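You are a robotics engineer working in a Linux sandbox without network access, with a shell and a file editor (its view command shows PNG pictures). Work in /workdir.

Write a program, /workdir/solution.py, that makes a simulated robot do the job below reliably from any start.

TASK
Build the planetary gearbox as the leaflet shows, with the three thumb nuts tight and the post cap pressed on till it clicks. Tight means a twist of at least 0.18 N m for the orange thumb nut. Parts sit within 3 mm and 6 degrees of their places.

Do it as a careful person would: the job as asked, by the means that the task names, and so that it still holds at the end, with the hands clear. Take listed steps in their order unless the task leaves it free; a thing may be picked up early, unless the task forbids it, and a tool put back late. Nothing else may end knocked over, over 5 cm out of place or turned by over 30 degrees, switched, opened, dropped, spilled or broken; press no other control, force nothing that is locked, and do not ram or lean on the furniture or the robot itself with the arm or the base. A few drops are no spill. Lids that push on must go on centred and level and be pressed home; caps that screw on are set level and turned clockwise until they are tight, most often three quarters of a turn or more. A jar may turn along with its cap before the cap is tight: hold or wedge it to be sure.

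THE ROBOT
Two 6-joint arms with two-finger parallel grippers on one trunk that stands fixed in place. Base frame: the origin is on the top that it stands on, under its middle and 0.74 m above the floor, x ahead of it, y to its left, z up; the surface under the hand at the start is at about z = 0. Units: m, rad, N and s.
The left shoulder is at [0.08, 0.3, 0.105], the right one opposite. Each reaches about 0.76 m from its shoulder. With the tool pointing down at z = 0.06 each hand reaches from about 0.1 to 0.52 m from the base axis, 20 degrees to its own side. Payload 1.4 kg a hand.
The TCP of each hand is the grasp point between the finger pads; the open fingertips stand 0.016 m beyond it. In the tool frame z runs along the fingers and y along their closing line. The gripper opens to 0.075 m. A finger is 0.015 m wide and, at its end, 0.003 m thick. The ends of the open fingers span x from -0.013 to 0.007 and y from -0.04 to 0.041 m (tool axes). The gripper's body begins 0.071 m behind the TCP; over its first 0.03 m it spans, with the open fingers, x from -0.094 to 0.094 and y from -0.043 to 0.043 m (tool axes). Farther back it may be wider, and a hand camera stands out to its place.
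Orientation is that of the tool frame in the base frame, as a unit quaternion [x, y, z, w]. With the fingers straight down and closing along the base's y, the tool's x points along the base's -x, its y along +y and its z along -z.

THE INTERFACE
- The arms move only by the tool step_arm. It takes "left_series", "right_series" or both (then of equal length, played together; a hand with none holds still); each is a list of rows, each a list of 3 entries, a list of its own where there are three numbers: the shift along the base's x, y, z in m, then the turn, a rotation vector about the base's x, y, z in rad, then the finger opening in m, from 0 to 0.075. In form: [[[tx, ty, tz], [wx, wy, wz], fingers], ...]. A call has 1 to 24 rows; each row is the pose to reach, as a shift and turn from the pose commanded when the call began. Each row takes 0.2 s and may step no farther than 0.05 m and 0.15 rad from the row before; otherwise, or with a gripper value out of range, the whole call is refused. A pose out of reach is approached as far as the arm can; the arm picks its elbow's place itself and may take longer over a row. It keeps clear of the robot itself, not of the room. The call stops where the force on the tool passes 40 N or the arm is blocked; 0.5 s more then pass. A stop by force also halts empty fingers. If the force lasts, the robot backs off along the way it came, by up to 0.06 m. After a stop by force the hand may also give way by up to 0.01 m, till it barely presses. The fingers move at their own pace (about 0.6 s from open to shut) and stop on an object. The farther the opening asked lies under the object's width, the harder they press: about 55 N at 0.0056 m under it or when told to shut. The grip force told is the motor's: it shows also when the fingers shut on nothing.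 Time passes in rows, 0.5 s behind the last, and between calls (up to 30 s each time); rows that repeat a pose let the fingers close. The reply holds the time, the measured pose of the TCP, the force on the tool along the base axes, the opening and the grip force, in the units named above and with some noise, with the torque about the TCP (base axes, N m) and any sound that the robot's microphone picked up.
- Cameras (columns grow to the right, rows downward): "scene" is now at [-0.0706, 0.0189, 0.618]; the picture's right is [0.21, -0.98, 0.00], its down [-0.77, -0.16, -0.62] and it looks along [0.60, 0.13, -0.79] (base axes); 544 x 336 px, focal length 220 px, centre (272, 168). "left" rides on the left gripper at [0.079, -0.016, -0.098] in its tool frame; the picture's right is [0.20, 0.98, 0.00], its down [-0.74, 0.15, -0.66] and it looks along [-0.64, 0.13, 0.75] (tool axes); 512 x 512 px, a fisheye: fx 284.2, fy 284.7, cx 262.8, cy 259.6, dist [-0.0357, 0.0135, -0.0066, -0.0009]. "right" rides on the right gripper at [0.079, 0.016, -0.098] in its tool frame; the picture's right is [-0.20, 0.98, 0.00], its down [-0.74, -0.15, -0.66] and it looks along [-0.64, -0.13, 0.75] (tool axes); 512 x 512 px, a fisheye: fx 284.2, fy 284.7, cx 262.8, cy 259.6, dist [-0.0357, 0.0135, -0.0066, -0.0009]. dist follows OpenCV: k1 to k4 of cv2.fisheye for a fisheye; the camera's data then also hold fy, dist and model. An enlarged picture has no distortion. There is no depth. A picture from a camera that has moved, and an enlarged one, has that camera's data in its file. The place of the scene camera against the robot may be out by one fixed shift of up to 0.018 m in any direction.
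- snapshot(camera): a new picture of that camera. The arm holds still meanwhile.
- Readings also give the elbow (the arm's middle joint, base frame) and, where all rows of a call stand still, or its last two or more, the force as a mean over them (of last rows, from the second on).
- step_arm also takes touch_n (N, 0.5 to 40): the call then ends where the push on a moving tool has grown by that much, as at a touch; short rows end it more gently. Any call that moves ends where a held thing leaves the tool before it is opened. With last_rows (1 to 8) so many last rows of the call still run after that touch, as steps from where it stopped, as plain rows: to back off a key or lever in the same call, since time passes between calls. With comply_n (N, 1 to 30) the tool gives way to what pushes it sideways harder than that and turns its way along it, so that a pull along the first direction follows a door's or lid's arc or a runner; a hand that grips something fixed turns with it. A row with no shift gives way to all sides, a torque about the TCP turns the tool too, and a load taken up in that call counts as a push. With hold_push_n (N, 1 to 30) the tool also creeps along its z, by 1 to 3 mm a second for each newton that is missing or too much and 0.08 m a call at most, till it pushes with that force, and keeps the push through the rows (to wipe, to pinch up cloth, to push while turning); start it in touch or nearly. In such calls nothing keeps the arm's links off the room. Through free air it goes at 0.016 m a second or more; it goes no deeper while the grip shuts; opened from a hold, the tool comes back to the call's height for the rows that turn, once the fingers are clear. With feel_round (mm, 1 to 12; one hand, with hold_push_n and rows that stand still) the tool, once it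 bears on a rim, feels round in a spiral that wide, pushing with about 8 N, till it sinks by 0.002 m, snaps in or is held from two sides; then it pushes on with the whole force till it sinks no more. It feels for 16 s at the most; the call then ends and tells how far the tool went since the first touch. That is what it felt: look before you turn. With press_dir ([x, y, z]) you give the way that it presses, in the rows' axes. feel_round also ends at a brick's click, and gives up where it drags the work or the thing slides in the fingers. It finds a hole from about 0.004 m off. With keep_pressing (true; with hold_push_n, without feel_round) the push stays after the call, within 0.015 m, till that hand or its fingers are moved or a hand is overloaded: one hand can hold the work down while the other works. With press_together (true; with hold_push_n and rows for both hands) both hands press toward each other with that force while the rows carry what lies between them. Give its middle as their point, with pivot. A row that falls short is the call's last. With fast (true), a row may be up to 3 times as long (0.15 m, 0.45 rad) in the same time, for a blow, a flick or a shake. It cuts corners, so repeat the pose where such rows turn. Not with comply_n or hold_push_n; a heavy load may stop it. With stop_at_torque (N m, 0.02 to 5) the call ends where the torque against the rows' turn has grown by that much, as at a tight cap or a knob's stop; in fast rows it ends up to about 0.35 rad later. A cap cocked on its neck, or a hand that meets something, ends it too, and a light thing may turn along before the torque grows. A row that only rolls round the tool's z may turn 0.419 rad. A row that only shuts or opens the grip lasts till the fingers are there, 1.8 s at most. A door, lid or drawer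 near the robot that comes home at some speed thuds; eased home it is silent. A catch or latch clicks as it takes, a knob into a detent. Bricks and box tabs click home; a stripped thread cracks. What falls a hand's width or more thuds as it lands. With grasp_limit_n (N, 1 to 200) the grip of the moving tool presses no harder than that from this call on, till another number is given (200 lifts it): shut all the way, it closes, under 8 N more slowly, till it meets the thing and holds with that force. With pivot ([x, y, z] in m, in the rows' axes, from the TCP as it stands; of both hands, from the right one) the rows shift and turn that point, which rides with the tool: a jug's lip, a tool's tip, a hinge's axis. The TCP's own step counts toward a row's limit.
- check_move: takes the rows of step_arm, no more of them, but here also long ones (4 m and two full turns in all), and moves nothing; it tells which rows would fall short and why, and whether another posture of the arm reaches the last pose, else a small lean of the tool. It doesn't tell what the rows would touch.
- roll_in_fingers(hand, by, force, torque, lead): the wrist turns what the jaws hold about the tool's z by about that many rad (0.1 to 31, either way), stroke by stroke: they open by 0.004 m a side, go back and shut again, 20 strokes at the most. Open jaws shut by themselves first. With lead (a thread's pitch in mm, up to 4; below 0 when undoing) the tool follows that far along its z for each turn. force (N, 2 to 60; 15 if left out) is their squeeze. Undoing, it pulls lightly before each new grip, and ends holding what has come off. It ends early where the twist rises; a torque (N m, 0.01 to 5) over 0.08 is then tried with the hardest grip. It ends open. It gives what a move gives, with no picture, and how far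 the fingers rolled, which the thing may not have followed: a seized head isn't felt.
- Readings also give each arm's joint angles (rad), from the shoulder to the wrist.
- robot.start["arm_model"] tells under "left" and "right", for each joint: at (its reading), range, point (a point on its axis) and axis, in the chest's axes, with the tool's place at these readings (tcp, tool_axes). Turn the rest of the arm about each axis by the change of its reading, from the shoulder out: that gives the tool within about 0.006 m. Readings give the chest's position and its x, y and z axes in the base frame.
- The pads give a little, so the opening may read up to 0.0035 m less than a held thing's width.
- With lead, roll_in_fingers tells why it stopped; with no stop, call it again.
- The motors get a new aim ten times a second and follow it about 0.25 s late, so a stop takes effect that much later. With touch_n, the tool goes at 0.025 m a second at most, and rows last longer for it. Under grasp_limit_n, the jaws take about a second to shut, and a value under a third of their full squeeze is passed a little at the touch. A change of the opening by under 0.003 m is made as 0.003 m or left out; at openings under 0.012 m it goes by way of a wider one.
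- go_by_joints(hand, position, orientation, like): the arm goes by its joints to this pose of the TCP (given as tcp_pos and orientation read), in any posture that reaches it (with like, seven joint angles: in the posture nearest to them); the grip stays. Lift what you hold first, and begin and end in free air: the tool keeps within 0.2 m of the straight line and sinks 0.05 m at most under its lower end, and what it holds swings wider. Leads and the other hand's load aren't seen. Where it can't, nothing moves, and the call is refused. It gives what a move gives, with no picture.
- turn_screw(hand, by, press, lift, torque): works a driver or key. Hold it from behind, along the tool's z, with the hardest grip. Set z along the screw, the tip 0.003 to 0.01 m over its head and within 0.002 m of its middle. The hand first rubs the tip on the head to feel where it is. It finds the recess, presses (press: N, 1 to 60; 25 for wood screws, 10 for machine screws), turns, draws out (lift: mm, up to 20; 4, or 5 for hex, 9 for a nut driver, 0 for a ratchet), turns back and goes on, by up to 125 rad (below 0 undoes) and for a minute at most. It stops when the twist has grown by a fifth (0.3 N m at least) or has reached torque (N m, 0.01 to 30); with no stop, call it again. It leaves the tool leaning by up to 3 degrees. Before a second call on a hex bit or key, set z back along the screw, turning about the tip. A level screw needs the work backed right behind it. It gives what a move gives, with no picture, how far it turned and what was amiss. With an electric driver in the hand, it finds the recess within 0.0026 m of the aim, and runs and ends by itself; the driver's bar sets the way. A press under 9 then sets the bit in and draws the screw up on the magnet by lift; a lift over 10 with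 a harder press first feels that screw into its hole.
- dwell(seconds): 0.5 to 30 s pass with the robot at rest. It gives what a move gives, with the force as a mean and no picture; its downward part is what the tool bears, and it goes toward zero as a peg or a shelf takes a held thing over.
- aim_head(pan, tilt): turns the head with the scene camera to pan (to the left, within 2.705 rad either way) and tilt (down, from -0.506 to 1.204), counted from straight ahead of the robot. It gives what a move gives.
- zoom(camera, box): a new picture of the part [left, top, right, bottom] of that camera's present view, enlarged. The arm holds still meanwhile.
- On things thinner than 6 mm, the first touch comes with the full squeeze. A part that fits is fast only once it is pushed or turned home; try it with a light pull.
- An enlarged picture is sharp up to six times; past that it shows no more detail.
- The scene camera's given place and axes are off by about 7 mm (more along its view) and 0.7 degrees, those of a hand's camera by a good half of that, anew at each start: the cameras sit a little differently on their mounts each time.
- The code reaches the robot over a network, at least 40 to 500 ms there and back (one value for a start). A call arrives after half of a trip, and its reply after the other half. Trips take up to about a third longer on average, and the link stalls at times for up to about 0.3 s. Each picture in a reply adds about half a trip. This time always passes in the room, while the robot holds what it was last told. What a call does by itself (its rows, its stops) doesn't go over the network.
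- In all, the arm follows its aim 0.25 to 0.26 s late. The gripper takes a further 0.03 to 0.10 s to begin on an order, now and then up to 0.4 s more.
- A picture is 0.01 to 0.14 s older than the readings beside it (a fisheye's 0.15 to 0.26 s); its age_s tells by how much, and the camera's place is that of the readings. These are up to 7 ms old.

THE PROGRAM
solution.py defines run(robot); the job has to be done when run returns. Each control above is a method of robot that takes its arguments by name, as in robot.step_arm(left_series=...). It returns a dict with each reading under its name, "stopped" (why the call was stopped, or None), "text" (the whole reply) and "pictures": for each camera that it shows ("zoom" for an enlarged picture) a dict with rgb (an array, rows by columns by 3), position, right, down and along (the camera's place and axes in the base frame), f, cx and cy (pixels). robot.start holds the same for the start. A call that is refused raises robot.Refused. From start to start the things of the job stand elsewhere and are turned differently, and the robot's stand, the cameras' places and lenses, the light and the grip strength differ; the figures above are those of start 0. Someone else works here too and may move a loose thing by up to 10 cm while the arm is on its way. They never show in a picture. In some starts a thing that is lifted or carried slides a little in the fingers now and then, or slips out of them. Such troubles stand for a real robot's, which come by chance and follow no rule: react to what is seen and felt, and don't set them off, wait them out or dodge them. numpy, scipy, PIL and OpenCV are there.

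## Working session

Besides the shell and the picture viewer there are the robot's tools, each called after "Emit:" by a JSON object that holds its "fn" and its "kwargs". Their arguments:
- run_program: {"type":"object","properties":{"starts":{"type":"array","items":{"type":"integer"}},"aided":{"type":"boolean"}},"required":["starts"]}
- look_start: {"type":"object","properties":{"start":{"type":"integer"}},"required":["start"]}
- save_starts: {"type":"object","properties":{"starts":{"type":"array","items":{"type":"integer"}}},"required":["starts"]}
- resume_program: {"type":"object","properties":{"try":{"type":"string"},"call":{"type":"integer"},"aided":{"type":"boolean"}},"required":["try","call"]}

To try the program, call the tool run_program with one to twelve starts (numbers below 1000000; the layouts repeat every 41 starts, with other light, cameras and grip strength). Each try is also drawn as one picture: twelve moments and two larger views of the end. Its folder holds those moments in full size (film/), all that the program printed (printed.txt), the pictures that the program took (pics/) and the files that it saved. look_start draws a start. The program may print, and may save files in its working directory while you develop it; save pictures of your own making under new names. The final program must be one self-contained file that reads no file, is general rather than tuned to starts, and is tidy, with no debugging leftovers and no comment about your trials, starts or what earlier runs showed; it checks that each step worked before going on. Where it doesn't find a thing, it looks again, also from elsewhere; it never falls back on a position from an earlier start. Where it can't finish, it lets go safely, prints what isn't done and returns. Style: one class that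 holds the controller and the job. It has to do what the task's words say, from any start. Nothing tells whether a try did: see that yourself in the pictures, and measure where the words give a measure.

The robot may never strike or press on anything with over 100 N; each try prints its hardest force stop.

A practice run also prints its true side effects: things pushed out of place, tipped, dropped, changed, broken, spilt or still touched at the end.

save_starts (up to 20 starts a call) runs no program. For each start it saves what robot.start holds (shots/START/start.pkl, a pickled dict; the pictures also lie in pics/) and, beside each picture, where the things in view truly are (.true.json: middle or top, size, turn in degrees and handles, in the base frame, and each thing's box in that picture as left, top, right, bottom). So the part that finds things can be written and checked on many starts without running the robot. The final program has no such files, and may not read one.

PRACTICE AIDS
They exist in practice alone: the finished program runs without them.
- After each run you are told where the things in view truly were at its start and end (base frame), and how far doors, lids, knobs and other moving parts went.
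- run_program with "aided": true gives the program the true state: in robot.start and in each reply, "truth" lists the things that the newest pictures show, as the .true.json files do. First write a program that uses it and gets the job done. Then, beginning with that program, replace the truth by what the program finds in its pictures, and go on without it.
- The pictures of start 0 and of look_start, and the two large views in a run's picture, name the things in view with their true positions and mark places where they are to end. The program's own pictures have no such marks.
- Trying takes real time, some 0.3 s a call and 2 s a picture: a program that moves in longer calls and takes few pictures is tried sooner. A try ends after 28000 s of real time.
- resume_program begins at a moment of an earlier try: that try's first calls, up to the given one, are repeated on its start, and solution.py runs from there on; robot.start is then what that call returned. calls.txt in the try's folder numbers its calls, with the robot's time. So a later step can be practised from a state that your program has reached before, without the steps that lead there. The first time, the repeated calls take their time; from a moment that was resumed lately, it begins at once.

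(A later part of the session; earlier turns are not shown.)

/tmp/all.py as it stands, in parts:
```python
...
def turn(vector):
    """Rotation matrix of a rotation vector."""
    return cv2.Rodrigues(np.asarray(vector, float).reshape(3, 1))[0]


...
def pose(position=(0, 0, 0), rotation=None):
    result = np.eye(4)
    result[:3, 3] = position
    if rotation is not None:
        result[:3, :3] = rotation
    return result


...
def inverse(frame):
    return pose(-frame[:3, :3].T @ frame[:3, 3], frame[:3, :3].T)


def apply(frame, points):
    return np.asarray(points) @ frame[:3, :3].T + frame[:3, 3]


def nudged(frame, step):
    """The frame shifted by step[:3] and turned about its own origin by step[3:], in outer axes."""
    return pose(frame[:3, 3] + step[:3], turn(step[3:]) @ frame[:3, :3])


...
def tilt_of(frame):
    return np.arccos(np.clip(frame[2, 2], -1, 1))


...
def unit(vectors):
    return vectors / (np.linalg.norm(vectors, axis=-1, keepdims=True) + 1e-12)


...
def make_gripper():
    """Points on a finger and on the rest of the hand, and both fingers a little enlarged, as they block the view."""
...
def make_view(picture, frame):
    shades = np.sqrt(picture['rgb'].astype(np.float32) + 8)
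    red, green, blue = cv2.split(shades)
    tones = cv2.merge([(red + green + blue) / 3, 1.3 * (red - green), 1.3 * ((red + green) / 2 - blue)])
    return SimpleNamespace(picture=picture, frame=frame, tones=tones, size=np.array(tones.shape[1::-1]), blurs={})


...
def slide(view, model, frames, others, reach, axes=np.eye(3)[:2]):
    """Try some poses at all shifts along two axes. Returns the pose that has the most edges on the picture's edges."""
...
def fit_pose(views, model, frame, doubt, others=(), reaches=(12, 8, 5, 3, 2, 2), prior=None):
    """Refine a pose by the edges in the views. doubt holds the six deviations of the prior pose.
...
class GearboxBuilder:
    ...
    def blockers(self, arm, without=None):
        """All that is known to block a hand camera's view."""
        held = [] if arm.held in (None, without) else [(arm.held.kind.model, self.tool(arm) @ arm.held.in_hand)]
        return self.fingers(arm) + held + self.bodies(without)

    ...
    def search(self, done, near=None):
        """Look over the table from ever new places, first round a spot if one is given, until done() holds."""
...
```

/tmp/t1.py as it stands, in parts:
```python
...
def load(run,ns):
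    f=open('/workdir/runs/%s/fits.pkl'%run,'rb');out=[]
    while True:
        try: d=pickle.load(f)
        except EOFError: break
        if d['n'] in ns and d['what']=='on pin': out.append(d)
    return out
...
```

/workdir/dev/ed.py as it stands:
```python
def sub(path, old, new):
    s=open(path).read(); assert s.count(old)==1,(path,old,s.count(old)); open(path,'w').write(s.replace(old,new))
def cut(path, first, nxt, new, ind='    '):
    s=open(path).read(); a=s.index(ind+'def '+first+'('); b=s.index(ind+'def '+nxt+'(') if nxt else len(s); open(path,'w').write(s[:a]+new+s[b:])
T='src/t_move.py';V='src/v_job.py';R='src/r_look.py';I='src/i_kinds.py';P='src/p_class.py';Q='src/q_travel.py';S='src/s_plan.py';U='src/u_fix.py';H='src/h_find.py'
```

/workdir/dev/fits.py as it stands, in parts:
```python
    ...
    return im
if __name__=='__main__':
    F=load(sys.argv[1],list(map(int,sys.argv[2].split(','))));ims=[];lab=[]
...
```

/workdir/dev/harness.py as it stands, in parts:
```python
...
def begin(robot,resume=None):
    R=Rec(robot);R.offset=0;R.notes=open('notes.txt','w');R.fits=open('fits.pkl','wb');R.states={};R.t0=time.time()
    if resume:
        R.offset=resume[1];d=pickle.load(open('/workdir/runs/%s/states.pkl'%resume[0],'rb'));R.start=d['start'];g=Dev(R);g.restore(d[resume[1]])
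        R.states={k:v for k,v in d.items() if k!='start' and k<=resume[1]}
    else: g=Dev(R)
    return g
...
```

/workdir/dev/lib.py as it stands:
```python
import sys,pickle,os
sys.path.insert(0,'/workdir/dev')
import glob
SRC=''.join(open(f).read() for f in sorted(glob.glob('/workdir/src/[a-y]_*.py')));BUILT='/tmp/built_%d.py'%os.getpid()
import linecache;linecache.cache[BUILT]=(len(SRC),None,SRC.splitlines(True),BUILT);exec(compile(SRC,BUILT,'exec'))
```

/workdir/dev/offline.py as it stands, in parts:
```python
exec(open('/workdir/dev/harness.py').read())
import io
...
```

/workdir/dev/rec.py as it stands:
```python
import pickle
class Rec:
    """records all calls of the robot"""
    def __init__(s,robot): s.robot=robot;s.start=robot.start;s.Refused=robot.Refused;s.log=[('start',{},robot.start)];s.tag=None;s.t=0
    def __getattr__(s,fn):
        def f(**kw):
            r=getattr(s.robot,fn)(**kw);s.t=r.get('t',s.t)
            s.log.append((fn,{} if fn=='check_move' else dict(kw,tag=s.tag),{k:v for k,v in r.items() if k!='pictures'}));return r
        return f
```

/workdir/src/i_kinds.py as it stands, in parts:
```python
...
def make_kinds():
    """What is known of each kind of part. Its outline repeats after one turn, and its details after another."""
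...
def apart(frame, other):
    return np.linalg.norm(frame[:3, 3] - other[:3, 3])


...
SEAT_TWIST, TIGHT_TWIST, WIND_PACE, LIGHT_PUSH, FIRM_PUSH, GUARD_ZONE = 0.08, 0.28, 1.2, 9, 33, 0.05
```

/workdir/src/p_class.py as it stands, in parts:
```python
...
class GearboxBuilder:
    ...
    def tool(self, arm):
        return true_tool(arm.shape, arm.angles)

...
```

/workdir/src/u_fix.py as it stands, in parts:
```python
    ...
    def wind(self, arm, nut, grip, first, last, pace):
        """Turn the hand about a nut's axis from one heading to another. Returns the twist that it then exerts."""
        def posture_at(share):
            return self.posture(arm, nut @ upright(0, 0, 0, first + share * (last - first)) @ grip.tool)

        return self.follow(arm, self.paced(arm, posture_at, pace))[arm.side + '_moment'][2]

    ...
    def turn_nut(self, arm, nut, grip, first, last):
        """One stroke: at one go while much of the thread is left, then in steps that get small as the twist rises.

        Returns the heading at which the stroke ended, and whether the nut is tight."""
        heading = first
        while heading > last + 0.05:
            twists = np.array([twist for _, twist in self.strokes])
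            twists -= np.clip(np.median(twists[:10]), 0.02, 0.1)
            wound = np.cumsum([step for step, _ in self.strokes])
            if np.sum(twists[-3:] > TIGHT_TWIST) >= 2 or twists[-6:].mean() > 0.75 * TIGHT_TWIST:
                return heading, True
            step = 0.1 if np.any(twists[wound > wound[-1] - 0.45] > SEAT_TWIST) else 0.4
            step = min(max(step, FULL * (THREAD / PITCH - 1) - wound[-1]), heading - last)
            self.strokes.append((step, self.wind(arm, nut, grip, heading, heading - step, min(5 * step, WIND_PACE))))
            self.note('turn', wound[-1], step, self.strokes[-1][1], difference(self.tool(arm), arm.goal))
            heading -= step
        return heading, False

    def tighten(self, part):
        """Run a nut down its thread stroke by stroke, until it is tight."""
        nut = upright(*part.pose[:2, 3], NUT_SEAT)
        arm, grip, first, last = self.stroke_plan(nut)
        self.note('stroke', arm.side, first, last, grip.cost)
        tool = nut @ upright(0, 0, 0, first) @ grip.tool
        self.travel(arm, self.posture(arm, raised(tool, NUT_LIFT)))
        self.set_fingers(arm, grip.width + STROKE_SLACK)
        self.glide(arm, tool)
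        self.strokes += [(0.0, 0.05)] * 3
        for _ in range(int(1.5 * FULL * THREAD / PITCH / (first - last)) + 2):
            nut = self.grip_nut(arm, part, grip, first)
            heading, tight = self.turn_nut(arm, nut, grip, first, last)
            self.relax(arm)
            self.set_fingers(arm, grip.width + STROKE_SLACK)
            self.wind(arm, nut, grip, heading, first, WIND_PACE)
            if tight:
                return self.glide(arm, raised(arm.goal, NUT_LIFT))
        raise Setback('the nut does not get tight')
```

```bash
cd /workdir; python - <<'E'
exec(open('dev/ed.py').read())
sub(U,"""            self.strokes.append((step, self.wind(arm, nut, grip, heading, heading - step, min(5 * step, WIND_PACE))))
""","""            self.strokes.append([step, 0.05])
            self.strokes[-1][1] = self.wind(arm, nut, grip, heading, heading - step, min(5 * step, WIND_PACE))
""")
sub(U,"[(0.0, 0.05)] * 3","[[0.0, 0.05]] * 3")
E
awk '$1>=104 && $1<=300' runs/036_start95/notes.txt | grep -v "^[0-9]* \(lower\|examine\)" | cut -c1-150 | head -120; cat dev/tr.py
```

```text
104 CHECKPOINT bearing t= 143.7 real 121.4 cpu 8.727
104 plan bearing left 0.7965 (316.5 87.4 10.0 y-47.3 t0.0) (472.1 -25.6 -0.0 y0.4 t0.0) (469.4 -25.6 18.5 y0.4 t154.2) 0
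115 at pick bearing [-0.5 0.7 -1.3|-0.5 -0.2 0.3]
116 width bearing -0.0011
120 base base  (316.9 88.8 0.6 y-92.3 t0.1) 0.729  [0.4 1.4 0.6|-0.1 -0.0 0.0]
121 held bearing  (316.8 87.4 113.2 y-45.4 t1.2) 0.5734  [-2.2 3.4 4.9|1.4 0.6 1.8]
121 fine base  (317.0 88.7 0.6 y-92.3 t0.1) 0.7767  [0.1 -0.1 0.0|-0.0 0.0 -0.0]
128 base base  (316.0 88.1 0.5 y-92.4 t0.1) 0.7551  [-0.8 -0.7 0.5|-0.1 0.0 -0.1]
129 held bearing  (316.3 88.1 92.3 y-45.3 t0.2) 0.5932  [0.4 -0.2 -0.3|0.4 -0.1 0.1]
129 fine base  (316.1 88.1 0.5 y-92.4 t0.1) 0.8099  [0.1 -0.1 0.0|-0.0 0.0 -0.0]
129 seen 0.002854 [0.1 0.0 81.9|-0.1 0.1 -0.0]
130 feel 2.2 0.002856 [1.8 0.9 0.7|-0.4 -0.2 0.3] [1.8, -1.4, 1.6]
131 feel 0.7 0.002439 [1.5 0.8 1.7|-0.6 -0.3 0.4] [1.0, -0.3, 5.7]
132 feel -1.3 0.001634 [1.4 0.5 2.9|-1.2 -0.5 0.3] [-1.1, 0.4, 9.0]
133 feel -3.3 0.0009908 [2.4 -1.1 4.3|-1.3 -0.8 0.3] [-2.0, 1.0, 9.5]
134 feel -5 0.0003491 [4.3 -3.6 5.3|-1.7 -1.2 0.2] [-2.5, 1.9, 8.6]
134 jam 0.0003491
141 base base  (317.1 89.3 0.1 y-92.2 t0.1) 0.7468  [1.1 1.2 0.1|-0.1 0.0 0.2]
142 held bearing  (317.1 87.1 92.6 y-44.9 t5.5) 0.5742  [0.8 -1.0 -0.1|3.8 3.7 -0.0]
142 fine base  (317.1 89.3 0.1 y-92.2 t0.1) 0.8253  [0.0 -0.0 0.0|-0.0 0.0 -0.0]
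142 seen 0.003513 [-0.0 -2.2 82.6|3.3 4.4 -0.0]
146 base base  (316.1 87.8 0.5 y-92.5 t0.1) 0.785  [-1.0 -1.4 0.5|-0.1 0.0 -0.3]
147 held bearing  (317.0 89.3 91.5 y-44.4 t0.9) 0.5578  [-0.2 0.1 0.0|0.2 0.3 0.0]
147 fine base  (316.2 87.7 0.5 y-92.5 t0.1) 0.8111  [0.1 -0.1 0.0|-0.0 0.0 -0.0]
147 seen 0.002027 [0.8 1.5 81.0|0.1 0.9 -0.0]
151 base base  (317.0 89.3 0.6 y-92.2 t0.1) 0.779  [0.9 1.5 0.6|-0.1 -0.0 0.3]
152 held bearing  (315.5 87.9 92.6 y-44.1 t0.9) 0.573  [-0.1 0.1 0.1|-0.1 0.2 0.0]
152 fine base  (317.1 89.2 0.6 y-92.2 t0.1) 0.8039  [0.1 -0.1 0.0|-0.0 0.0 -0.0]
152 seen 0.003038 [-1.6 -1.3 82.0|-0.6 0.7 -0.0]
156 base base  (316.5 88.5 0.4 y-92.4 t0.1) 0.7828  [-0.6 -0.8 0.4|-0.1 -0.0 -0.2]
157 held bearing  (316.3 88.6 92.7 y-43.9 t1.0) 0.5434  [-0.1 0.1 0.1|-0.1 -0.0 0.0]
157 fine base  (316.6 88.5 0.4 y-92.4 t0.1) 0.8012  [0.1 -0.0 0.0|-0.0 -0.0 0.0]
157 seen 0.003303 [-0.3 0.1 82.3|-0.7 0.6 -0.0]
158 feel 2.2 0.003418 [0.4 0.0 1.2|-0.7 0.5 0.0] [0.3, 0.0, 0.2]
159 feel 0.7 0.001814 [1.7 -0.3 1.1|-0.8 0.3 0.1] [-1.5, 0.9, 1.3]
160 feel -1.3 0.00161 [2.0 -0.8 2.9|-0.8 0.3 0.1] [-2.1, 1.0, 2.6]
161 feel -3.3 0.0011 [2.9 -1.8 4.4|-1.0 0.1 0.1] [-0.8, 0.9, 4.8]
162 feel -5 0.0006909 [5.2 -2.6 5.7|-1.4 -0.3 0.1] [-0.6, 0.3, 8.4]
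162 jam 0.0006909
169 base base  (316.8 89.1 0.3 y-92.3 t0.0) 0.7851  [0.3 0.6 0.3|-0.0 -0.0 0.2]
170 held bearing  (316.0 88.4 91.7 y-43.7 t0.8) 0.57  [0.1 0.1 0.0|0.4 -0.2 0.0]
170 fine base  (316.7 89.1 0.3 y-92.3 t0.0) 0.8048  [-0.1 0.0 0.0|-0.0 0.0 -0.0]
170 seen 0.002467 [-0.7 -0.7 81.5|-0.3 0.7 -0.0]
171 feel 2.2 0.002347 [1.4 1.1 0.1|-0.6 0.7 0.6] [1.5, -1.8, 1.9]
172 feel 0.7 0.001885 [1.1 -1.4 1.2|-0.6 0.3 0.4] [2.0, -0.2, 2.9]
173 feel -1.3 0.001365 [2.9 -2.7 2.7|-1.1 -0.3 0.3] [-0.5, 0.4, 6.7]
174 feel -3.3 0.001139 [3.7 -3.7 4.4|-1.5 -0.8 0.3] [0.1, 2.0, 9.4]
175 feel -5 0.0008494 [4.8 -3.4 5.9|-1.5 -0.9 0.4] [-2.2, 1.5, 8.4]
175 jam 0.0008494
182 base base  (316.6 88.8 0.1 y-92.3 t0.0) 0.7896  [-0.2 -0.3 0.1|-0.0 0.0 -0.1]
183 held bearing  (315.9 88.5 92.5 y-43.5 t1.3) 0.5762  [-0.1 0.0 -0.0|0.5 0.6 0.0]
183 fine base  (316.6 88.8 0.1 y-92.3 t0.0) 0.8135  [0.0 0.0 0.0|-0.0 0.0 0.0]
183 seen 0.003426 [-0.7 -0.3 82.4|0.0 1.3 -0.0]
184 feel 2.2 0.002125 [1.4 0.3 -0.1|-0.6 0.4 0.2] [1.6, -1.0, 1.3]
185 feel 0.7 0.001993 [0.5 -1.0 1.3|-0.8 0.2 0.0] [1.9, 0.1, 2.3]
186 feel -1.3 0.001663 [2.9 -2.7 3.0|-1.2 -0.4 0.2] [-0.4, 1.3, 5.9]
187 feel -3.3 0.001349 [3.6 -3.8 4.7|-1.6 -0.7 0.2] [0.0, 1.7, 7.8]
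188 feel -5 0.0009501 [5.0 -4.3 6.0|-1.9 -1.0 0.3] [-1.7, 1.0, 8.5]
188 jam 0.0009501
195 base base  (317.0 89.5 0.2 y-92.3 t0.0) 0.7871  [0.4 0.7 0.2|-0.0 0.0 0.1]
196 held bearing  (315.0 89.9 93.0 y-45.8 t4.1) 0.6195  [-0.6 1.5 0.3|3.9 1.4 -1.9]
196 fine base  (317.0 89.4 0.2 y-92.2 t0.0) 0.8198  [0.0 -0.0 0.0|-0.0 -0.0 0.0]
196 seen 0.003845 [-2.0 0.4 82.7|3.7 1.9 -0.0]
200 base base  (315.6 87.8 0.5 y-92.8 t0.1) 0.7543  [-1.4 -1.7 0.5|-0.1 -0.0 -0.5]
201 held bearing  (317.3 89.1 92.2 y-45.7 t0.8) 0.6244  [-0.1 -0.2 -0.1|0.0 0.6 0.0]
201 fine base  (315.8 87.6 0.5 y-92.7 t0.1) 0.7652  [0.2 -0.2 0.0|-0.0 -0.0 0.0]
201 seen 0.002735 [1.5 1.5 81.7|0.1 0.8 -0.0]
205 base base  (316.3 88.3 0.5 y-92.6 t0.1) 0.7729  [0.6 0.5 0.5|-0.0 -0.0 0.2]
206 held bearing  (316.1 87.0 92.9 y-46.1 t0.4) 0.6182  [0.1 -0.1 -0.1|0.1 0.1 -0.0]
206 fine base  (316.5 88.1 0.5 y-92.6 t0.1) 0.7739  [0.2 -0.2 0.0|-0.0 -0.0 0.0]
206 seen 0.003383 [-0.4 -1.1 82.4|-0.1 0.4 -0.0]
207 feel 2.2 0.001771 [0.0 0.2 -0.4|0.0 0.4 0.1] [1.9, -1.2, 1.3]
208 feel 0.7 0.001169 [0.9 -0.2 0.5|0.0 0.3 0.0] [-0.4, 0.9, 1.1]
209 feel -1.3 0.001335 [3.3 -1.6 2.6|-0.5 -0.4 0.1] [-0.6, 0.4, 4.0]
210 feel -3.3 0.001018 [4.0 -2.8 4.3|-0.7 -0.6 0.0] [-0.3, 0.0, 5.1]
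211 feel -5 0.0006065 [5.1 -3.7 5.6|-0.9 -0.9 -0.1] [-0.8, 1.0, 6.9]
211 jam 0.0006065
218 base base  (316.7 89.2 0.3 y-92.3 t0.1) 0.7654  [0.5 1.0 0.3|-0.1 0.0 0.3]
219 held bearing  (317.2 89.2 92.8 y-45.7 t1.3) 0.6311  [-0.1 0.1 0.0|0.7 0.9 -0.0]
219 fine base  (316.8 89.2 0.3 y-92.3 t0.1) 0.7715  [0.1 -0.1 0.0|-0.0 0.0 -0.0]
219 seen 0.003514 [0.4 0.0 82.5|0.4 1.3 -0.0]
220 feel 2.2 0.001887 [1.5 -0.8 -0.3|-0.2 0.6 0.1] [0.5, -2.1, 1.4]
221 feel 0.7 0.001567 [1.0 -0.6 0.9|-0.5 0.1 0.1] [1.6, -1.5, 2.8]
222 feel -1.3 0.001136 [2.3 -2.0 2.4|-0.8 -0.3 0.2] [-0.2, 0.6, 3.5]
223 feel -3.3 0.0007419 [3.6 -2.3 4.0|-1.1 -0.5 0.2] [-1.7, 0.4, 5.4]
224 feel -5 0.0006141 [4.3 -3.4 5.6|-1.2 -0.8 0.2] [-0.9, 0.9, 6.9]
224 jam 0.0006141
225 SETBACK the bearing does not go onto its pin
226 resting place bearing 0.42 0.1859 (427.3 189.5 5.7 y-10.2 t24.0)
229 held bearing  (428.1 185.3 66.1 y-10.7 t24.2) 0.5569  [-0.1 0.0 0.0|0.3 1.3 -0.0]
240 plan bearing left 0.2216 (316.7 89.2 10.0 y-32.3 t0.0) (431.1 188.0 -0.0 y0.2 t0.0) (430.6 187.8 17.9 y15.2 t171.4) 0
251 at pick bearing [-0.1 -0.2 0.3|-0.0 0.2 0.1]
252 width bearing -0.0015
256 base base  (315.8 87.3 0.3 y-92.5 t0.1) 0.7211  [-0.9 -1.9 0.3|-0.1 -0.0 -0.3]
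257 held bearing  (315.1 89.6 108.6 y-32.4 t0.3) 0.5474  [0.6 0.7 -0.3|0.1 -0.8 -0.0]
257 fine base  (315.8 87.3 0.3 y-92.5 t0.1) 0.809  [0.1 -0.0 0.0|-0.0 0.0 0.0]
264 base base  (317.4 89.0 0.6 y-92.2 t0.0) 0.7011  [1.6 1.6 0.6|-0.0 -0.0 0.3]
265 held bearing  (316.6 87.9 92.2 y-31.9 t0.5) 0.5897  [0.0 0.1 0.0|-0.3 -0.5 -0.0]
265 fine base  (317.5 88.9 0.6 y-92.2 t0.0) 0.7403  [0.1 -0.1 0.0|-0.0 -0.0 0.0]
265 seen 0.002643 [-0.9 -1.0 81.6|-0.4 -0.1 0.0]
266 feel 2.2 0.003188 [0.8 0.0 1.0|-0.4 -0.3 0.4] [-1.5, 1.0, -1.5]
267 feel 0.7 0.002889 [0.0 -0.2 2.2|-0.4 -0.2 0.2] [1.4, -1.0, 0.4]
268 feel -1.3 0.0007048 [-0.5 0.6 2.0|-0.3 -0.1 0.2] [2.0, -2.4, 0.9]
269 feel -3.3 -0.0006065 [-0.2 -0.2 2.7|-0.4 -0.2 0.2] [1.2, -0.1, 0.3]
270 feel -5 -0.003403 [-0.3 -0.3 1.6|-0.4 -0.2 0.2] [1.1, -1.3, 0.6]
298 base base  (315.5 87.8 0.1 y-92.4 t0.0) 0.7412  [-1.9 -1.2 0.1|-0.0 0.0 -0.2]
299 on pin bearing  (315.4 87.3 9.7 y-92.3 t0.6) 0.6515  [-0.1 -0.5 -0.5|-0.1 0.6 0.1]
299 CHECKPOINT carrier t= 354.9 real 348.3 cpu 17.32
import pickle,sys,numpy as np,glob
run,a,b,name=sys.argv[1],int(sys.argv[2]),int(sys.argv[3]),sys.argv[4]
L=pickle.load(open('/workdir/runs/%s/log.pkl'%run,'rb'))
off=int(sys.argv[5]) if len(sys.argv)>5 else 0
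N={}
for l in open('/workdir/runs/%s/notes.txt'%run): N.setdefault(int(l.split()[0]),[]).append(l.split(' ',1)[1].strip())
for i in range(a,b+1):
    fn,kw,r=L[i-off];T=r.get('truth') or []
    base=[t for t in T if t['name']=='gearbox base'];p=[t for t in T if name in t['name']]
    p=max(p,key=lambda t:t['centre'][2]) if p else None
    f=lambda t:'%4.0f %4.0f %3.0f y%4.0f t%d'%(*np.array(t['centre'][:2])*1e3,t['foot_top_z'][0]*1e3,t['yaw'],t['tilt']) if t else '-'
    print(i,fn[:5],'B',f(base[0] if base else None),'| P',f(p),'|',(N.get(i) or [''])[0][:80])
```

```bash
cd /workdir; python dev/tr.py 036_start95 114 134 bearing; python dev/fits.py 036_start95 121,129,157,265 4 0.6
```

```text
114 step_ B  330   89   0 y -92 t0 | P  478  -25   0 y 177 t0 | 
115 step_ B  330   89   0 y -92 t0 | P  478  -25   0 y 177 t0 | at pick bearing [-0.5 0.7 -1.3|-0.5 -0.2 0.3]
116 step_ B  330   89   0 y -92 t0 | P  478  -25   0 y 177 t0 | width bearing -0.0011
117 step_ B  330   89   0 y -92 t0 | P  485  -30  63 y 177 t1 | 
118 step_ B  330   89   0 y -92 t0 | P  325   85 109 y 130 t1 | 
119 dwell B  330   89   0 y -92 t0 | P  326   84 109 y 129 t1 | 
120 zoom B  330   89   0 y -92 t0 | P  326   84 109 y 129 t1 | base base  (316.9 88.8 0.6 y-92.3 t0.1) 0.729  [0.4 1.4 0.6|-0.1 -0.0 0.0]
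121 zoom B  330   89   0 y -92 t0 | P  326   84 109 y 129 t1 | held bearing  (316.8 87.4 113.2 y-45.4 t1.2) 0.5734  [-2.2 3.4 4.9|1.4 0.6 1.8]
122 step_ B  330   89   0 y -92 t0 | P  325   84 106 y 129 t2 | 
123 step_ B  330   89   0 y -92 t0 | P  326   83  97 y 129 t2 | 
124 step_ B  330   89   0 y -92 t0 | P  326   83  94 y 129 t2 | 
125 step_ B  330   89   0 y -92 t0 | P  325   85  89 y 129 t2 | 
126 step_ B  330   89   0 y -92 t0 | P  325   86  89 y 129 t2 | 
127 dwell B  330   89   0 y -92 t0 | P  325   86  89 y 129 t2 | 
128 zoom B  330   89   0 y -92 t0 | P  325   86  89 y 129 t2 | base base  (316.0 88.1 0.5 y-92.4 t0.1) 0.7551  [-0.8 -0.7 0.5|-0.1 0.0 -0.1]
129 zoom B  330   89   0 y -92 t0 | P  325   86  89 y 129 t2 | held bearing  (316.3 88.1 92.3 y-45.3 t0.2) 0.5932  [0.4 -0.2 -0.3|0.4 -0.1 0.1]
130 step_ B  330   89   0 y -92 t0 | P  325   86  89 y 130 t2 | feel 2.2 0.002856 [1.8 0.9 0.7|-0.4 -0.2 0.3] [1.8, -1.4, 1.6]
131 step_ B  330   89   0 y -92 t0 | P  325   86  89 y 130 t3 | feel 0.7 0.002439 [1.5 0.8 1.7|-0.6 -0.3 0.4] [1.0, -0.3, 5.7]
132 step_ B  330   89   0 y -92 t0 | P  326   86  89 y 129 t1 | feel -1.3 0.001634 [1.4 0.5 2.9|-1.2 -0.5 0.3] [-1.1, 0.4, 9.0]
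133 step_ B  330   89   0 y -92 t0 | P  327   84  88 y 129 t3 | feel -3.3 0.0009908 [2.4 -1.1 4.3|-1.3 -0.8 0.3] [-2.0, 1.0, 9.5]
134 step_ B  330   89   0 y -92 t0 | P  329   83  87 y 128 t5 | feel -5 0.0003491 [4.3 -3.6 5.3|-1.7 -1.2 0.2] [-2.5, 1.9, 8.6]
```

View /tmp/m.png

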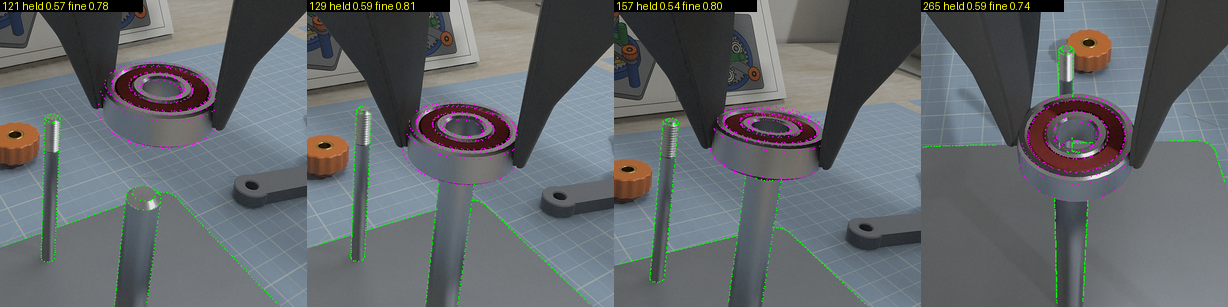

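```bash
cd /workdir; cat > dev/heldz.py <<'E'
import pickle,glob,re,sys,numpy as np
from collections import defaultdict
names={'bearing':'sealed bearing','carrier':'planet carrier','ring':'ring gear','planet':'planet gear','sun':'sun gear','cover':'three-armed cover','nut':'orange thumb nut','crank':'hand crank','cap':'post cap'}
H={'bearing':9,'carrier':30.7,'ring':48,'planet':27,'sun':50,'cover':8,'nut':16,'crank':36,'cap':15}
D=defaultdict(list)
for f in sorted(glob.glob('/workdir/runs/%s_*/notes.txt'%sys.argv[1])):
    L=pickle.load(open(f.replace('notes.txt','log.pkl'),'rb'));first=False;tilt=0
    for l in open(f):
        w=l.split()
        if w[1]=='width': first=True
        if w[1]=='held':
            m=re.search(r'\((\S+) (\S+) (\S+) y(\S+) t(\S+)\) (\S+) +\[(\S+) (\S+) (\S+)\|',l);v=np.array(m.groups(),float)
            T=[t for t in L[int(w[0])][2].get('truth') or [] if t['name']==names[w[2]]]
            if not T: continue
            t=min(T,key=lambda t:np.linalg.norm(np.array(t['centre'])*1e3-v[:3]-[0,0,H[w[2]]/2]))
            D[w[2]].append((f[14:26],int(w[0]),first,v[2]+H[w[2]]/2-t['centre'][2]*1e3,v[8],v[5],np.linalg.norm(v[6:8])));first=False
for k,rows in D.items():
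    print(k,'all: mean %.1f sd %.1f'%(np.mean([r[3] for r in rows]),np.std([r[3] for r in rows])))
    print('   first (err/jump z/jump xy):',' '.join('%.1f/%.1f/%.1f'%(r[3],r[4],r[6]) for r in rows if r[2]))
E
python dev/heldz.py '03[46]'
```

```text
bearing all: mean 1.0 sd 1.1
   first (err/jump z/jump xy): 0.6/0.3/0.3 -0.5/0.5/0.4 0.4/0.5/0.3 -0.8/-0.3/0.4 -1.2/-1.8/0.5 1.0/1.0/0.3 0.1/0.3/0.6 -0.2/0.1/1.9 0.4/0.3/1.4 0.5/0.5/0.2 1.0/0.4/0.2 0.2/-0.0/0.4 0.8/0.4/1.1 1.2/0.6/0.3 1.8/1.3/1.2 0.7/0.4/1.4 0.5/0.3/0.4 3.7/4.9/4.0 0.1/-0.3/0.9
carrier all: mean 0.8 sd 1.1
   first (err/jump z/jump xy): 0.5/0.9/1.2 0.2/0.8/1.2 0.9/0.9/1.4 0.0/0.2/1.0 -0.2/0.6/0.9 0.8/2.1/0.5 1.1/2.2/3.2 0.1/-1.3/0.5 0.1/0.9/1.2 6.5/6.1/1.6 -0.1/-0.9/1.1 0.1/0.4/2.6 0.2/0.6/1.0 1.0/0.3/0.6 0.8/1.0/1.1 0.5/1.0/1.2
ring all: mean 1.2 sd 2.2
   first (err/jump z/jump xy): 0.6/0.5/0.5 0.1/0.1/1.2 0.9/-0.1/0.4 0.7/0.2/5.2 0.5/-0.0/1.2 0.9/0.5/1.4 0.6/-0.1/0.5 10.4/-10.2/13.0 0.1/-0.6/1.0 0.1/1.7/4.2 1.0/0.1/0.4 0.8/0.2/0.8 1.3/0.2/0.5 0.6/0.4/1.4 0.9/0.8/1.0 0.5/0.9/0.3 0.6/0.3/1.3
planet all: mean 0.2 sd 0.5
   first (err/jump z/jump xy): -0.1/-0.0/0.4 -1.0/-0.6/0.4 0.3/0.0/0.9 -0.3/-0.7/1.3 0.5/-0.5/0.4 0.0/0.3/0.9 0.5/0.1/0.4 -0.8/-0.2/0.4 0.1/0.6/0.5 -0.3/0.3/0.5 0.1/-0.3/0.5 -0.5/0.0/0.4 -0.5/0.0/0.4 0.4/0.3/0.5 0.4/-0.5/0.9 -0.3/0.3/1.2 -0.5/0.1/1.7 0.3/0.3/1.5 0.2/-0.3/0.3 -0.6/-0.7/0.1 -0.3/-0.0/0.5 -0.2/0.2/1.6 -0.3/0.0/0.4 -0.4/0.5/0.9 0.1/0.2/0.5 0.2/-0.2/0.6 0.2/-0.1/0.0 0.4/0.4/0.2 0.0/0.2/0.4 -0.2/-0.0/0.4 0.5/0.4/0.5 -0.5/-0.3/0.6 0.0/-0.5/0.6 -1.9/-1.3/0.7 0.3/-0.1/1.1 0.0/0.5/1.4 0.1/-0.1/0.4 0.4/0.0/0.6 -0.5/0.4/0.3 0.5/-0.8/0.3 0.3/0.2/0.9 0.0/-0.4/2.1 -0.1/-0.3/0.8 -0.2/0.3/0.1 -0.1/0.4/0.7 -0.7/0.3/0.2 0.8/1.5/2.1 -0.4/0.1/1.2 0.4/0.1/1.2
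sun all: mean 0.1 sd 0.5
   first (err/jump z/jump xy): 0.1/0.2/0.2 -0.7/0.3/1.6 -0.3/0.5/0.7 -0.2/0.1/0.4 -0.3/-0.6/0.7 -0.3/-0.4/0.5 -0.2/-0.4/1.1 -0.5/0.4/0.6 -0.2/-0.2/1.1 -0.5/-0.2/0.1 0.0/0.0/0.5 -0.3/-0.0/0.7 0.2/-0.1/1.4 -0.4/-0.1/1.2 0.6/-0.4/1.1 0.0/0.5/0.2 0.2/1.1/1.7
cover all: mean 0.3 sd 0.5
   first (err/jump z/jump xy): 0.2/0.3/0.9 -0.5/-0.1/0.4 -1.0/-0.6/1.0 0.2/0.2/0.4 -0.1/-0.0/0.8 0.6/2.7/1.7 0.3/0.3/0.7 0.0/-0.7/0.8 0.6/0.3/0.4 -0.3/0.4/1.3 -0.6/0.6/1.3 0.6/-0.3/0.6 -0.3/0.1/0.4 -0.2/0.3/1.0 0.6/-0.6/0.5 -0.3/0.3/1.2
nut all: mean 0.4 sd 1.0
   first (err/jump z/jump xy): 0.0/0.4/0.3 0.0/-0.1/0.6 -0.2/0.1/0.2 0.4/0.1/0.5 0.1/0.4/0.6 0.0/-0.4/0.6 -0.7/0.1/0.7 -0.4/0.1/1.2 -0.1/0.1/2.2 -0.2/-0.0/0.4 -0.3/-0.4/0.8 0.5/-0.6/1.2 -0.1/-0.7/1.3 1.0/-0.3/1.2 0.5/0.2/0.7 -0.4/-0.8/0.6 -0.9/0.0/0.3 0.0/0.2/0.9 0.2/1.2/2.4 0.1/-0.8/1.3 0.7/-0.0/0.5 -0.3/-0.3/0.7 0.6/0.3/0.8 -0.7/-0.2/1.1 0.6/-0.2/1.0 -0.1/-0.2/0.6 0.9/0.3/0.7 0.5/0.2/0.6 0.9/0.5/0.0 0.3/0.0/0.0 0.0/0.2/0.4 1.0/0.1/0.2 -0.5/0.2/0.7 1.0/0.8/0.6 -0.5/-0.1/0.9 0.5/-0.4/0.6 0.2/0.1/0.6 5.1/4.9/4.8 0.6/0.1/1.4
crank all: mean 0.6 sd 0.4
   first (err/jump z/jump xy): 0.4/0.8/0.5 1.0/2.0/0.5 0.7/0.3/1.3 0.7/-0.1/0.8
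cap all: mean 0.2 sd 0.2
   first (err/jump z/jump xy): 0.4/-0.1/0.1 0.0/-0.4/0.9 0.5/0.3/0.8
```

```bash
cd /workdir; cat dev/fits.py; cat > dev/heldfit.py <<'E'
exec(open('/workdir/dev/harness.py').read())
import re
names={'bearing':'sealed bearing','carrier':'planet carrier','ring':'ring gear','planet':'planet gear','sun':'sun gear','cover':'three-armed cover','nut':'orange thumb nut','crank':'hand crank','cap':'post cap'}
K=make_kinds();G=make_gripper()
def records(pat,what='held'):
    for f in sorted(glob.glob('/workdir/runs/%s/notes.txt'%pat)):
        L=pickle.load(open(f.replace('notes.txt','log.pkl'),'rb'));info={};first=False
        for l in open(f):
            w=l.split()
            if w[1]=='width': first=True
            if w[1]==what:
                v=np.array(re.search(r'\[(.*)\]',l)[1].replace('|',' ').split(),float);info[int(w[0])]=(np.r_[v[:3]*MM,np.radians(v[3:])],first);first=False
        fh=open(f.replace('notes.txt','fits.pkl'),'rb')
        while True:
            try: d=pickle.load(fh)
            except EOFError: break
            if d['what']!=what: continue
            step,first=info[d['n']];kind=K[d['kind']]
            T=[t for t in L[d['n']][2].get('truth') or [] if t['name']==names[kind.name]]
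            if not T: continue
            t=min(T,key=lambda t:np.linalg.norm(np.array(t['centre'])-d['frame'][:3,3]-[0,0,kind.height/2]))
            yield SimpleNamespace(run=f[14:26],n=d['n'],kind=kind,first=first,frame=d['frame'],conf=d['conf'],prior=nudged(d['frame'],-step),truth=t,d=d)
def load(r):
    d=r.d;p=dict(d['picture']);p['rgb']=cv2.imdecode(np.frombuffer(p['rgb'],np.uint8),1)
    return make_view(p,d['cam']),[(K[k].model if isinstance(k,str) else G.blockers[k],f) for k,f in d['others']]
def zerr(r,frame):
    z=apply(frame,r.kind.model.points)[:,2];return ((z.min()+z.max())/2-r.truth['centre'][2])*1e3
if __name__=='__main__':
  for r in records('03[46]_*'):
    if not r.first: continue
    view,others=load(r);m=r.kind.model
    a=fit_pose([view],m,r.prior,(0.001,0.001,0.0002,0.03,0.03,0.05),others,(7,5,3,2,2))
    b=fit_pose([view],m,r.prior,(0.001,0.001,0.00005,0.03,0.03,0.05),others)
    print(r.run,r.n,r.kind.name,'prior %.1f | old %.1f %.2f | short %.1f %.2f d%.1f | zfix %.1f %.2f d%.1f'%(zerr(r,r.prior),zerr(r,r.frame),r.conf,zerr(r,a[0]),a[1],apart(a[0],r.frame)*1e3,zerr(r,b[0]),b[1],apart(b[0],r.frame)*1e3),'tilt',r.truth['tilt'])
E
python dev/heldfit.py > /tmp/h.txt; awk '{d1=substr($14,2)+0;d2=substr($19,2)+0} d1>1.2||d2>1.2||$9<0.52' /tmp/h.txt; awk '{n[$3]++;p[$3]+=$5^2;o[$3]+=$8^2;s[$3]+=$12^2;z[$3]+=$17^2;oc[$3]+=$9;sc[$3]+=$13;zc[$3]+=$18} END{for(k in n)printf "%s %d prior %.2f old %.2f (%.2f) short %.2f (%.2f) zfix %.2f (%.2f)\n",k,n[k],sqrt(p[k]/n[k]),sqrt(o[k]/n[k]),oc[k]/n[k],sqrt(s[k]/n[k]),sc[k]/n[k],sqrt(z[k]/n[k]),zc[k]/n[k]}' /tmp/h.txt
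```

```text
exec(open('/workdir/dev/lib.py').read())
from mont import monta
def load(run,only=None):
    F=[];h=open(sorted(glob.glob('/workdir/runs/%s/fits.pkl'%run)+glob.glob('/workdir/runs/%s_*/fits.pkl'%run))[0],'rb')
    while h.peek(1):
        f=pickle.load(h);F+=[x for x in (f if isinstance(f,list) else [f]) if only is None or x['n'] in only]
    for f in F: f['picture']['rgb']=cv2.imdecode(np.frombuffer(f['picture']['rgb'],np.uint8),1) if isinstance(f['picture']['rgb'],bytes) else f['picture']['rgb']
    return F
K=make_kinds();G=make_gripper()
def others_of(f): return [(G.blockers[n] if isinstance(n,int) else K[n].model,p) for n,p in f['others']]
def draw(f,frame=None,im=None,col=(255,0,255)):
    v=make_view(f['picture'],f['cam']);m=K[f['kind']].model;frame=f['frame'] if frame is None else frame
    im=np.uint8(255*(f['picture']['rgb']/255.)**0.75) if im is None else im
    idx,_=visible_edges(v,m,frame,others_of(f),350)
    for x,y in np.rint(pixels_of(v,apply(frame,m.points[idx]))).astype(int): im[y:y+2,x:x+2]=col
    return im
if __name__=='__main__':
    F=load(sys.argv[1],list(map(int,sys.argv[2].split(','))));ims=[];lab=[]
    for n in map(int,sys.argv[2].split(',')):
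        fs=[f for f in F if f['n']==n];im=None
        for f,c in zip(fs,[(255,0,255),(0,255,0),(255,255,0)]): im=draw(f,im=im,col=c)
        ims.append(im[::-1,::-1]);lab.append('%d '%n+' '.join('%s %.2f'%(f['what'],f['conf']) for f in fs))
    monta(ims,cols=int(sys.argv[3]) if len(sys.argv)>3 else 3,labels=lab,scale=float(sys.argv[4]) if len(sys.argv)>4 else 1)
034_start46/ 188 carrier prior -0.4 | old 0.5 0.69 | short -0.4 0.34 d1.5 | zfix -0.4 0.33 d1.4 tilt 1
034_start46/ 401 planet prior -0.4 | old -1.1 0.50 | short -0.4 0.20 d0.9 | zfix -0.5 0.20 d0.8 tilt 1
034_start82/ 214 carrier prior -0.5 | old 0.3 0.74 | short -0.5 0.33 d1.3 | zfix -0.6 0.37 d1.3 tilt 0
034_start82/ 334 planet prior 0.4 | old -0.3 0.60 | short 0.4 0.20 d1.4 | zfix 0.4 0.20 d1.3 tilt 0
034_start83/ 218 carrier prior 0.0 | old 0.9 0.75 | short 0.1 0.31 d1.8 | zfix 0.1 0.31 d1.7 tilt 0
034_start83/ 1923 crank prior -1.3 | old 0.5 0.74 | short -1.4 0.37 d2.1 | zfix -1.5 0.37 d2.1 tilt 1
034_start85/ 228 ring prior 0.5 | old 0.6 0.67 | short 0.5 0.26 d4.8 | zfix 0.5 0.28 d4.8 tilt 1
034_start85/ 659 nut prior -0.2 | old -0.1 0.79 | short -0.2 0.17 d1.9 | zfix -0.2 0.29 d1.6 tilt 0
034_start87/ 91 bearing prior 0.6 | old -1.3 0.51 | short 0.5 0.39 d2.0 | zfix 0.6 0.37 d2.0 tilt 0
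034_start88/ 517 carrier prior -1.4 | old 0.6 0.70 | short -1.4 0.16 d2.1 | zfix -1.4 0.17 d2.2 tilt 2
034_start88/ 790 planet prior -0.6 | old -0.5 0.60 | short -0.6 0.29 d1.4 | zfix -0.6 0.59 d0.3 tilt 0
034_start88/ 1025 cover prior -2.2 | old 0.5 0.76 | short -2.2 0.26 d3.1 | zfix -2.1 0.26 d3.0 tilt 1
034_start89/ 206 bearing prior -0.3 | old -0.2 0.51 | short -0.4 0.31 d1.6 | zfix -0.3 0.31 d1.4 tilt 1
034_start89/ 271 carrier prior -1.2 | old 1.0 0.74 | short -1.1 0.16 d4.0 | zfix -1.1 0.16 d4.0 tilt 1
034_start89/ 561 planet prior 0.5 | old 0.1 0.51 | short 0.4 0.51 d0.3 | zfix 0.5 0.51 d0.3 tilt 0
034_start89/ 731 planet prior -0.3 | old -0.3 0.50 | short -0.3 0.50 d0.0 | zfix -0.3 0.50 d0.0 tilt 1
034_start97/ 241 bearing prior 0.1 | old 0.4 0.57 | short 0.1 0.39 d1.3 | zfix 0.1 0.45 d1.0 tilt 0
034_start97/ 298 carrier prior 1.4 | old 0.3 0.76 | short 1.3 0.24 d1.4 | zfix 1.4 0.24 d1.4 tilt 3
034_start97/ 353 ring prior 20.6 | old 9.2 0.30 | short 20.6 0.17 d16.6 | zfix 20.6 0.17 d16.6 tilt 9
034_start97/ 470 planet prior -0.5 | old -0.3 0.66 | short -0.5 0.34 d1.4 | zfix -0.5 0.66 d0.3 tilt 1
034_start97/ 1020 nut prior -1.0 | old 0.2 0.83 | short -1.0 0.19 d2.7 | zfix -1.0 0.22 d2.7 tilt 1
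034_start97/ 1205 nut prior 1.0 | old 0.2 0.82 | short 0.9 0.29 d1.3 | zfix 1.0 0.35 d1.2 tilt 1
036_start129 272 carrier prior -0.7 | old 0.2 0.72 | short -0.7 0.30 d1.6 | zfix -0.8 0.30 d1.5 tilt 1
036_start129 327 ring prior -1.6 | old 0.1 0.69 | short -1.6 0.35 d4.4 | zfix -1.5 0.36 d4.5 tilt 0
036_start84/ 179 carrier prior 0.4 | old 6.2 0.37 | short 0.4 0.23 d6.3 | zfix 0.4 0.22 d6.3 tilt 2
036_start84/ 680 planet prior -0.2 | old -0.2 0.51 | short -0.2 0.51 d0.0 | zfix -0.2 0.52 d0.0 tilt 0
036_start86/ 140 carrier prior 0.9 | old -0.9 0.35 | short 0.9 0.20 d1.5 | zfix 0.9 0.19 d1.5 tilt 0
036_start90/ 247 carrier prior -0.3 | old 0.2 0.66 | short -0.2 0.29 d2.5 | zfix -0.2 0.30 d2.4 tilt 1
036_start90/ 350 planet prior -0.6 | old -1.9 0.40 | short -0.6 0.23 d1.4 | zfix -0.6 0.22 d1.4 tilt 0
036_start90/ 837 planet prior -0.5 | old 0.0 0.59 | short -0.5 0.19 d1.4 | zfix -0.5 0.22 d1.2 tilt 1
036_start91/ 246 ring prior 0.2 | old 0.5 0.70 | short 0.1 0.40 d1.3 | zfix 0.1 0.69 d0.6 tilt 0
036_start92/ 147 bearing prior 0.5 | old 1.8 0.61 | short 0.5 0.41 d1.6 | zfix 0.5 0.43 d1.5 tilt 0
036_start92/ 191 bearing prior 0.3 | old 0.7 0.59 | short 0.3 0.38 d1.3 | zfix 0.3 0.37 d0.9 tilt 0
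036_start92/ 429 planet prior 0.4 | old 0.0 0.59 | short 0.4 0.23 d2.3 | zfix 0.4 0.23 d2.3 tilt 1
036_start93/ 195 carrier prior -0.2 | old 0.9 0.75 | short -0.1 0.33 d1.5 | zfix -0.1 0.33 d1.5 tilt 0
036_start95/ 121 bearing prior -1.2 | old 3.7 0.57 | short -1.2 0.22 d6.4 | zfix -1.2 0.22 d6.5 tilt 1
036_start95/ 468 planet prior -0.8 | old 0.7 0.65 | short -0.7 0.23 d2.5 | zfix -0.7 0.22 d2.3 tilt 1
036_start95/ 693 sun prior -0.9 | old 0.2 0.74 | short -0.9 0.19 d2.0 | zfix -0.9 0.20 d2.0 tilt 1
036_start95/ 794 nut prior 0.2 | old 5.2 0.57 | short 0.2 0.19 d6.9 | zfix 0.2 0.25 d7.1 tilt 0
cap 3 prior 0.35 old 0.34 (0.73) short 0.35 (0.58) zfix 0.35 (0.73)
nut 39 prior 0.58 old 0.98 (0.77) short 0.58 (0.54) zfix 0.58 (0.65)
ring 17 prior 5.04 old 2.34 (0.66) short 5.05 (0.56) zfix 5.04 (0.59)
carrier 16 prior 0.75 old 1.66 (0.68) short 0.72 (0.29) zfix 0.75 (0.33)
bearing 19 prior 0.50 old 1.16 (0.59) short 0.50 (0.48) zfix 0.50 (0.50)
crank 4 prior 0.82 old 0.47 (0.75) short 0.88 (0.62) zfix 0.95 (0.62)
sun 17 prior 0.55 old 0.35 (0.69) short 0.55 (0.55) zfix 0.56 (0.65)
planet 49 prior 0.53 old 0.48 (0.59) short 0.50 (0.47) zfix 0.52 (0.55)
cover 16 prior 0.80 old 0.49 (0.71) short 0.84 (0.66) zfix 0.84 (0.66)
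```

```bash
cd /workdir; cat > /tmp/h2.py <<'E'
exec(open('/workdir/dev/heldfit.py').read().split("if __name__")[0])
def new(view,kind,prior,others,tool):
    model,pinch=kind.model,tool@pose((0,0,0.012))
    doubt=(0.002,0.002,0.001,0.05,0.05,0.05)
    best=fit_pose([view],model,prior,doubt,others)
    axes=view.frame[:3,:2].T
    ray=unit(apply(prior,kind.middle)-view.frame[:3,3]);right=unit(np.cross(view.frame[:3,1],ray));axes=np.array([right,np.cross(ray,right)])
    used=0
    for lean in (0,0.04,-0.04,0.08,-0.08,0.13,-0.13,0.19,-0.19,0.26,-0.26):
        if best[1]>(0.52 if lean else 0.65): break
        trials=[pinch@pose(rotation=turn((0,lean,yaw)))@inverse(pinch)@prior for yaw in np.linspace(-0.14,0.14,9)]
        _,trial=slide(view,model,trials,others,0.008,axes)
        fit=fit_pose([view],model,trial,(0.003,0.003,0.002,0.08,0.08,0.08),others,(12,8,5,3,2,2),prior)
        best=fit if fit[1]>best[1]+0.01 else best;used+=1
    return *best,used
for r in records('03[46]_*'):
    if not r.first and r.conf>0.55 and abs(zerr(r,r.frame))<1.5: continue
    view,others=load(r)
    fing=[f for k,f in r.d['others'] if isinstance(k,int)];tool=fing[0].copy();tool[:3,3]=(fing[0][:3,3]+fing[1][:3,3])/2
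    a=new(view,r.kind,r.prior,others,tool)
    print(r.run,r.n,r.kind.name,'prior %.1f | old %.1f %.2f | new %.1f %.2f d%.1f'%(zerr(r,r.prior),zerr(r,r.frame),r.conf,zerr(r,a[0]),a[1],apart(a[0],r.frame)*1e3),'used',a[2],'tilt',r.truth['tilt'],'%.1f'%np.degrees(tilt_of(a[0])),'first' if r.first else '')
E
time python /tmp/h2.py > /tmp/h.txt; awk '{d1=substr($14,2)+0} (d1>1.0||$13<0.5)&&/first/' /tmp/h.txt; grep first /tmp/h.txt | awk '{n[$3]++;p[$3]+=$5^2;o[$3]+=$8^2;s[$3]+=$12^2;oc[$3]+=$9;sc[$3]+=$13} END{for(k in n)printf "%s %d prior %.2f old %.2f (%.2f) new %.2f (%.2f)\n",k,n[k],sqrt(p[k]/n[k]),sqrt(o[k]/n[k]),oc[k]/n[k],sqrt(s[k]/n[k]),sc[k]/n[k]}'; grep -v first /tmp/h.txt | awk '{d1=substr($14,2)+0} d1>1.0||$13<0.45||$12>2.5' | head -70
```

```text
034_start46/ 401 planet prior -0.4 | old -1.1 0.50 | new -0.4 0.47 d0.9 used 11 tilt 1 1.1 first
034_start82/ 147 bearing prior -1.0 | old -0.5 0.55 | new 0.3 0.64 d1.1 used 1 tilt 0 0.8 first
034_start85/ 94 bearing prior -0.5 | old -0.8 0.53 | new 0.2 0.60 d1.4 used 1 tilt 0 1.5 first
034_start87/ 91 bearing prior 0.6 | old -1.3 0.51 | new 0.4 0.58 d2.4 used 1 tilt 0 1.6 first
034_start97/ 353 ring prior 20.6 | old 9.2 0.30 | new 17.1 0.24 d8.3 used 11 tilt 9 3.3 first
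036_start84/ 179 carrier prior 0.4 | old 6.2 0.37 | new 1.3 0.79 d5.8 used 1 tilt 2 1.8 first
036_start86/ 140 carrier prior 0.9 | old -0.9 0.35 | new 1.3 0.73 d1.5 used 1 tilt 0 0.2 first
036_start90/ 350 planet prior -0.6 | old -1.9 0.40 | new -0.4 0.57 d2.8 used 1 tilt 0 0.5 first
036_start95/ 121 bearing prior -1.2 | old 3.7 0.57 | new 1.0 0.68 d5.6 used 1 tilt 1 1.5 first
036_start95/ 257 bearing prior 0.4 | old 0.1 0.55 | new 1.1 0.61 d1.3 used 1 tilt 1 0.5 first
036_start95/ 794 nut prior 0.2 | old 5.2 0.57 | new 1.2 0.81 d6.8 used 1 tilt 0 0.3 first
cap 3 prior 0.35 old 0.34 (0.73) new 0.33 (0.73)
nut 39 prior 0.58 old 0.98 (0.77) new 0.58 (0.78)
ring 17 prior 5.04 old 2.34 (0.66) new 4.21 (0.66)
carrier 16 prior 0.75 old 1.66 (0.68) new 0.72 (0.73)
bearing 19 prior 0.50 old 1.16 (0.59) new 0.73 (0.61)
crank 4 prior 0.82 old 0.47 (0.75) new 0.49 (0.74)
sun 17 prior 0.55 old 0.35 (0.69) new 0.39 (0.70)
planet 49 prior 0.53 old 0.48 (0.59) new 0.36 (0.60)
cover 16 prior 0.80 old 0.49 (0.71) new 0.48 (0.71)
034_start97/ 358 ring prior 20.8 | old 8.8 0.33 | new 16.0 0.28 d5.5 used 11 tilt 10 2.8 
036_start95/ 129 bearing prior 3.1 | old 2.8 0.59 | new 2.3 0.61 d1.3 used 1 tilt 2 0.4 
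036_start95/ 147 bearing prior 3.0 | old 3.0 0.56 | new 3.0 0.56 d0.0 used 1 tilt 3 0.9 
036_start95/ 196 bearing prior 2.2 | old 2.5 0.62 | new 1.9 0.56 d1.6 used 1 tilt 5 2.2 
036_start95/ 201 bearing prior 2.8 | old 2.7 0.62 | new 2.7 0.63 d0.1 used 1 tilt 2 0.8 
036_start95/ 229 bearing prior 4.2 | old 4.2 0.56 | new 4.2 0.55 d0.0 used 1 tilt 25 24.2 
036_start95/ 802 nut prior 4.0 | old 4.0 0.58 | new 3.6 0.60 d0.8 used 1 tilt 2 0.6 
036_start95/ 807 nut prior 3.7 | old 3.8 0.58 | new 3.6 0.59 d0.8 used 1 tilt 2 2.0 
036_start95/ 812 nut prior 3.6 | old 3.6 0.56 | new 3.6 0.58 d0.0 used 1 tilt 2 0.3 
036_start95/ 825 nut prior 2.5 | old 4.0 0.45 | new 2.8 0.33 d1.1 used 11 tilt 21 0.4 
036_start95/ 839 nut prior 3.3 | old 2.8 0.62 | new 1.7 0.75 d3.1 used 1 tilt 5 4.9 
real	0m35.451s
user	0m35.159s
sys	0m0.360s
```

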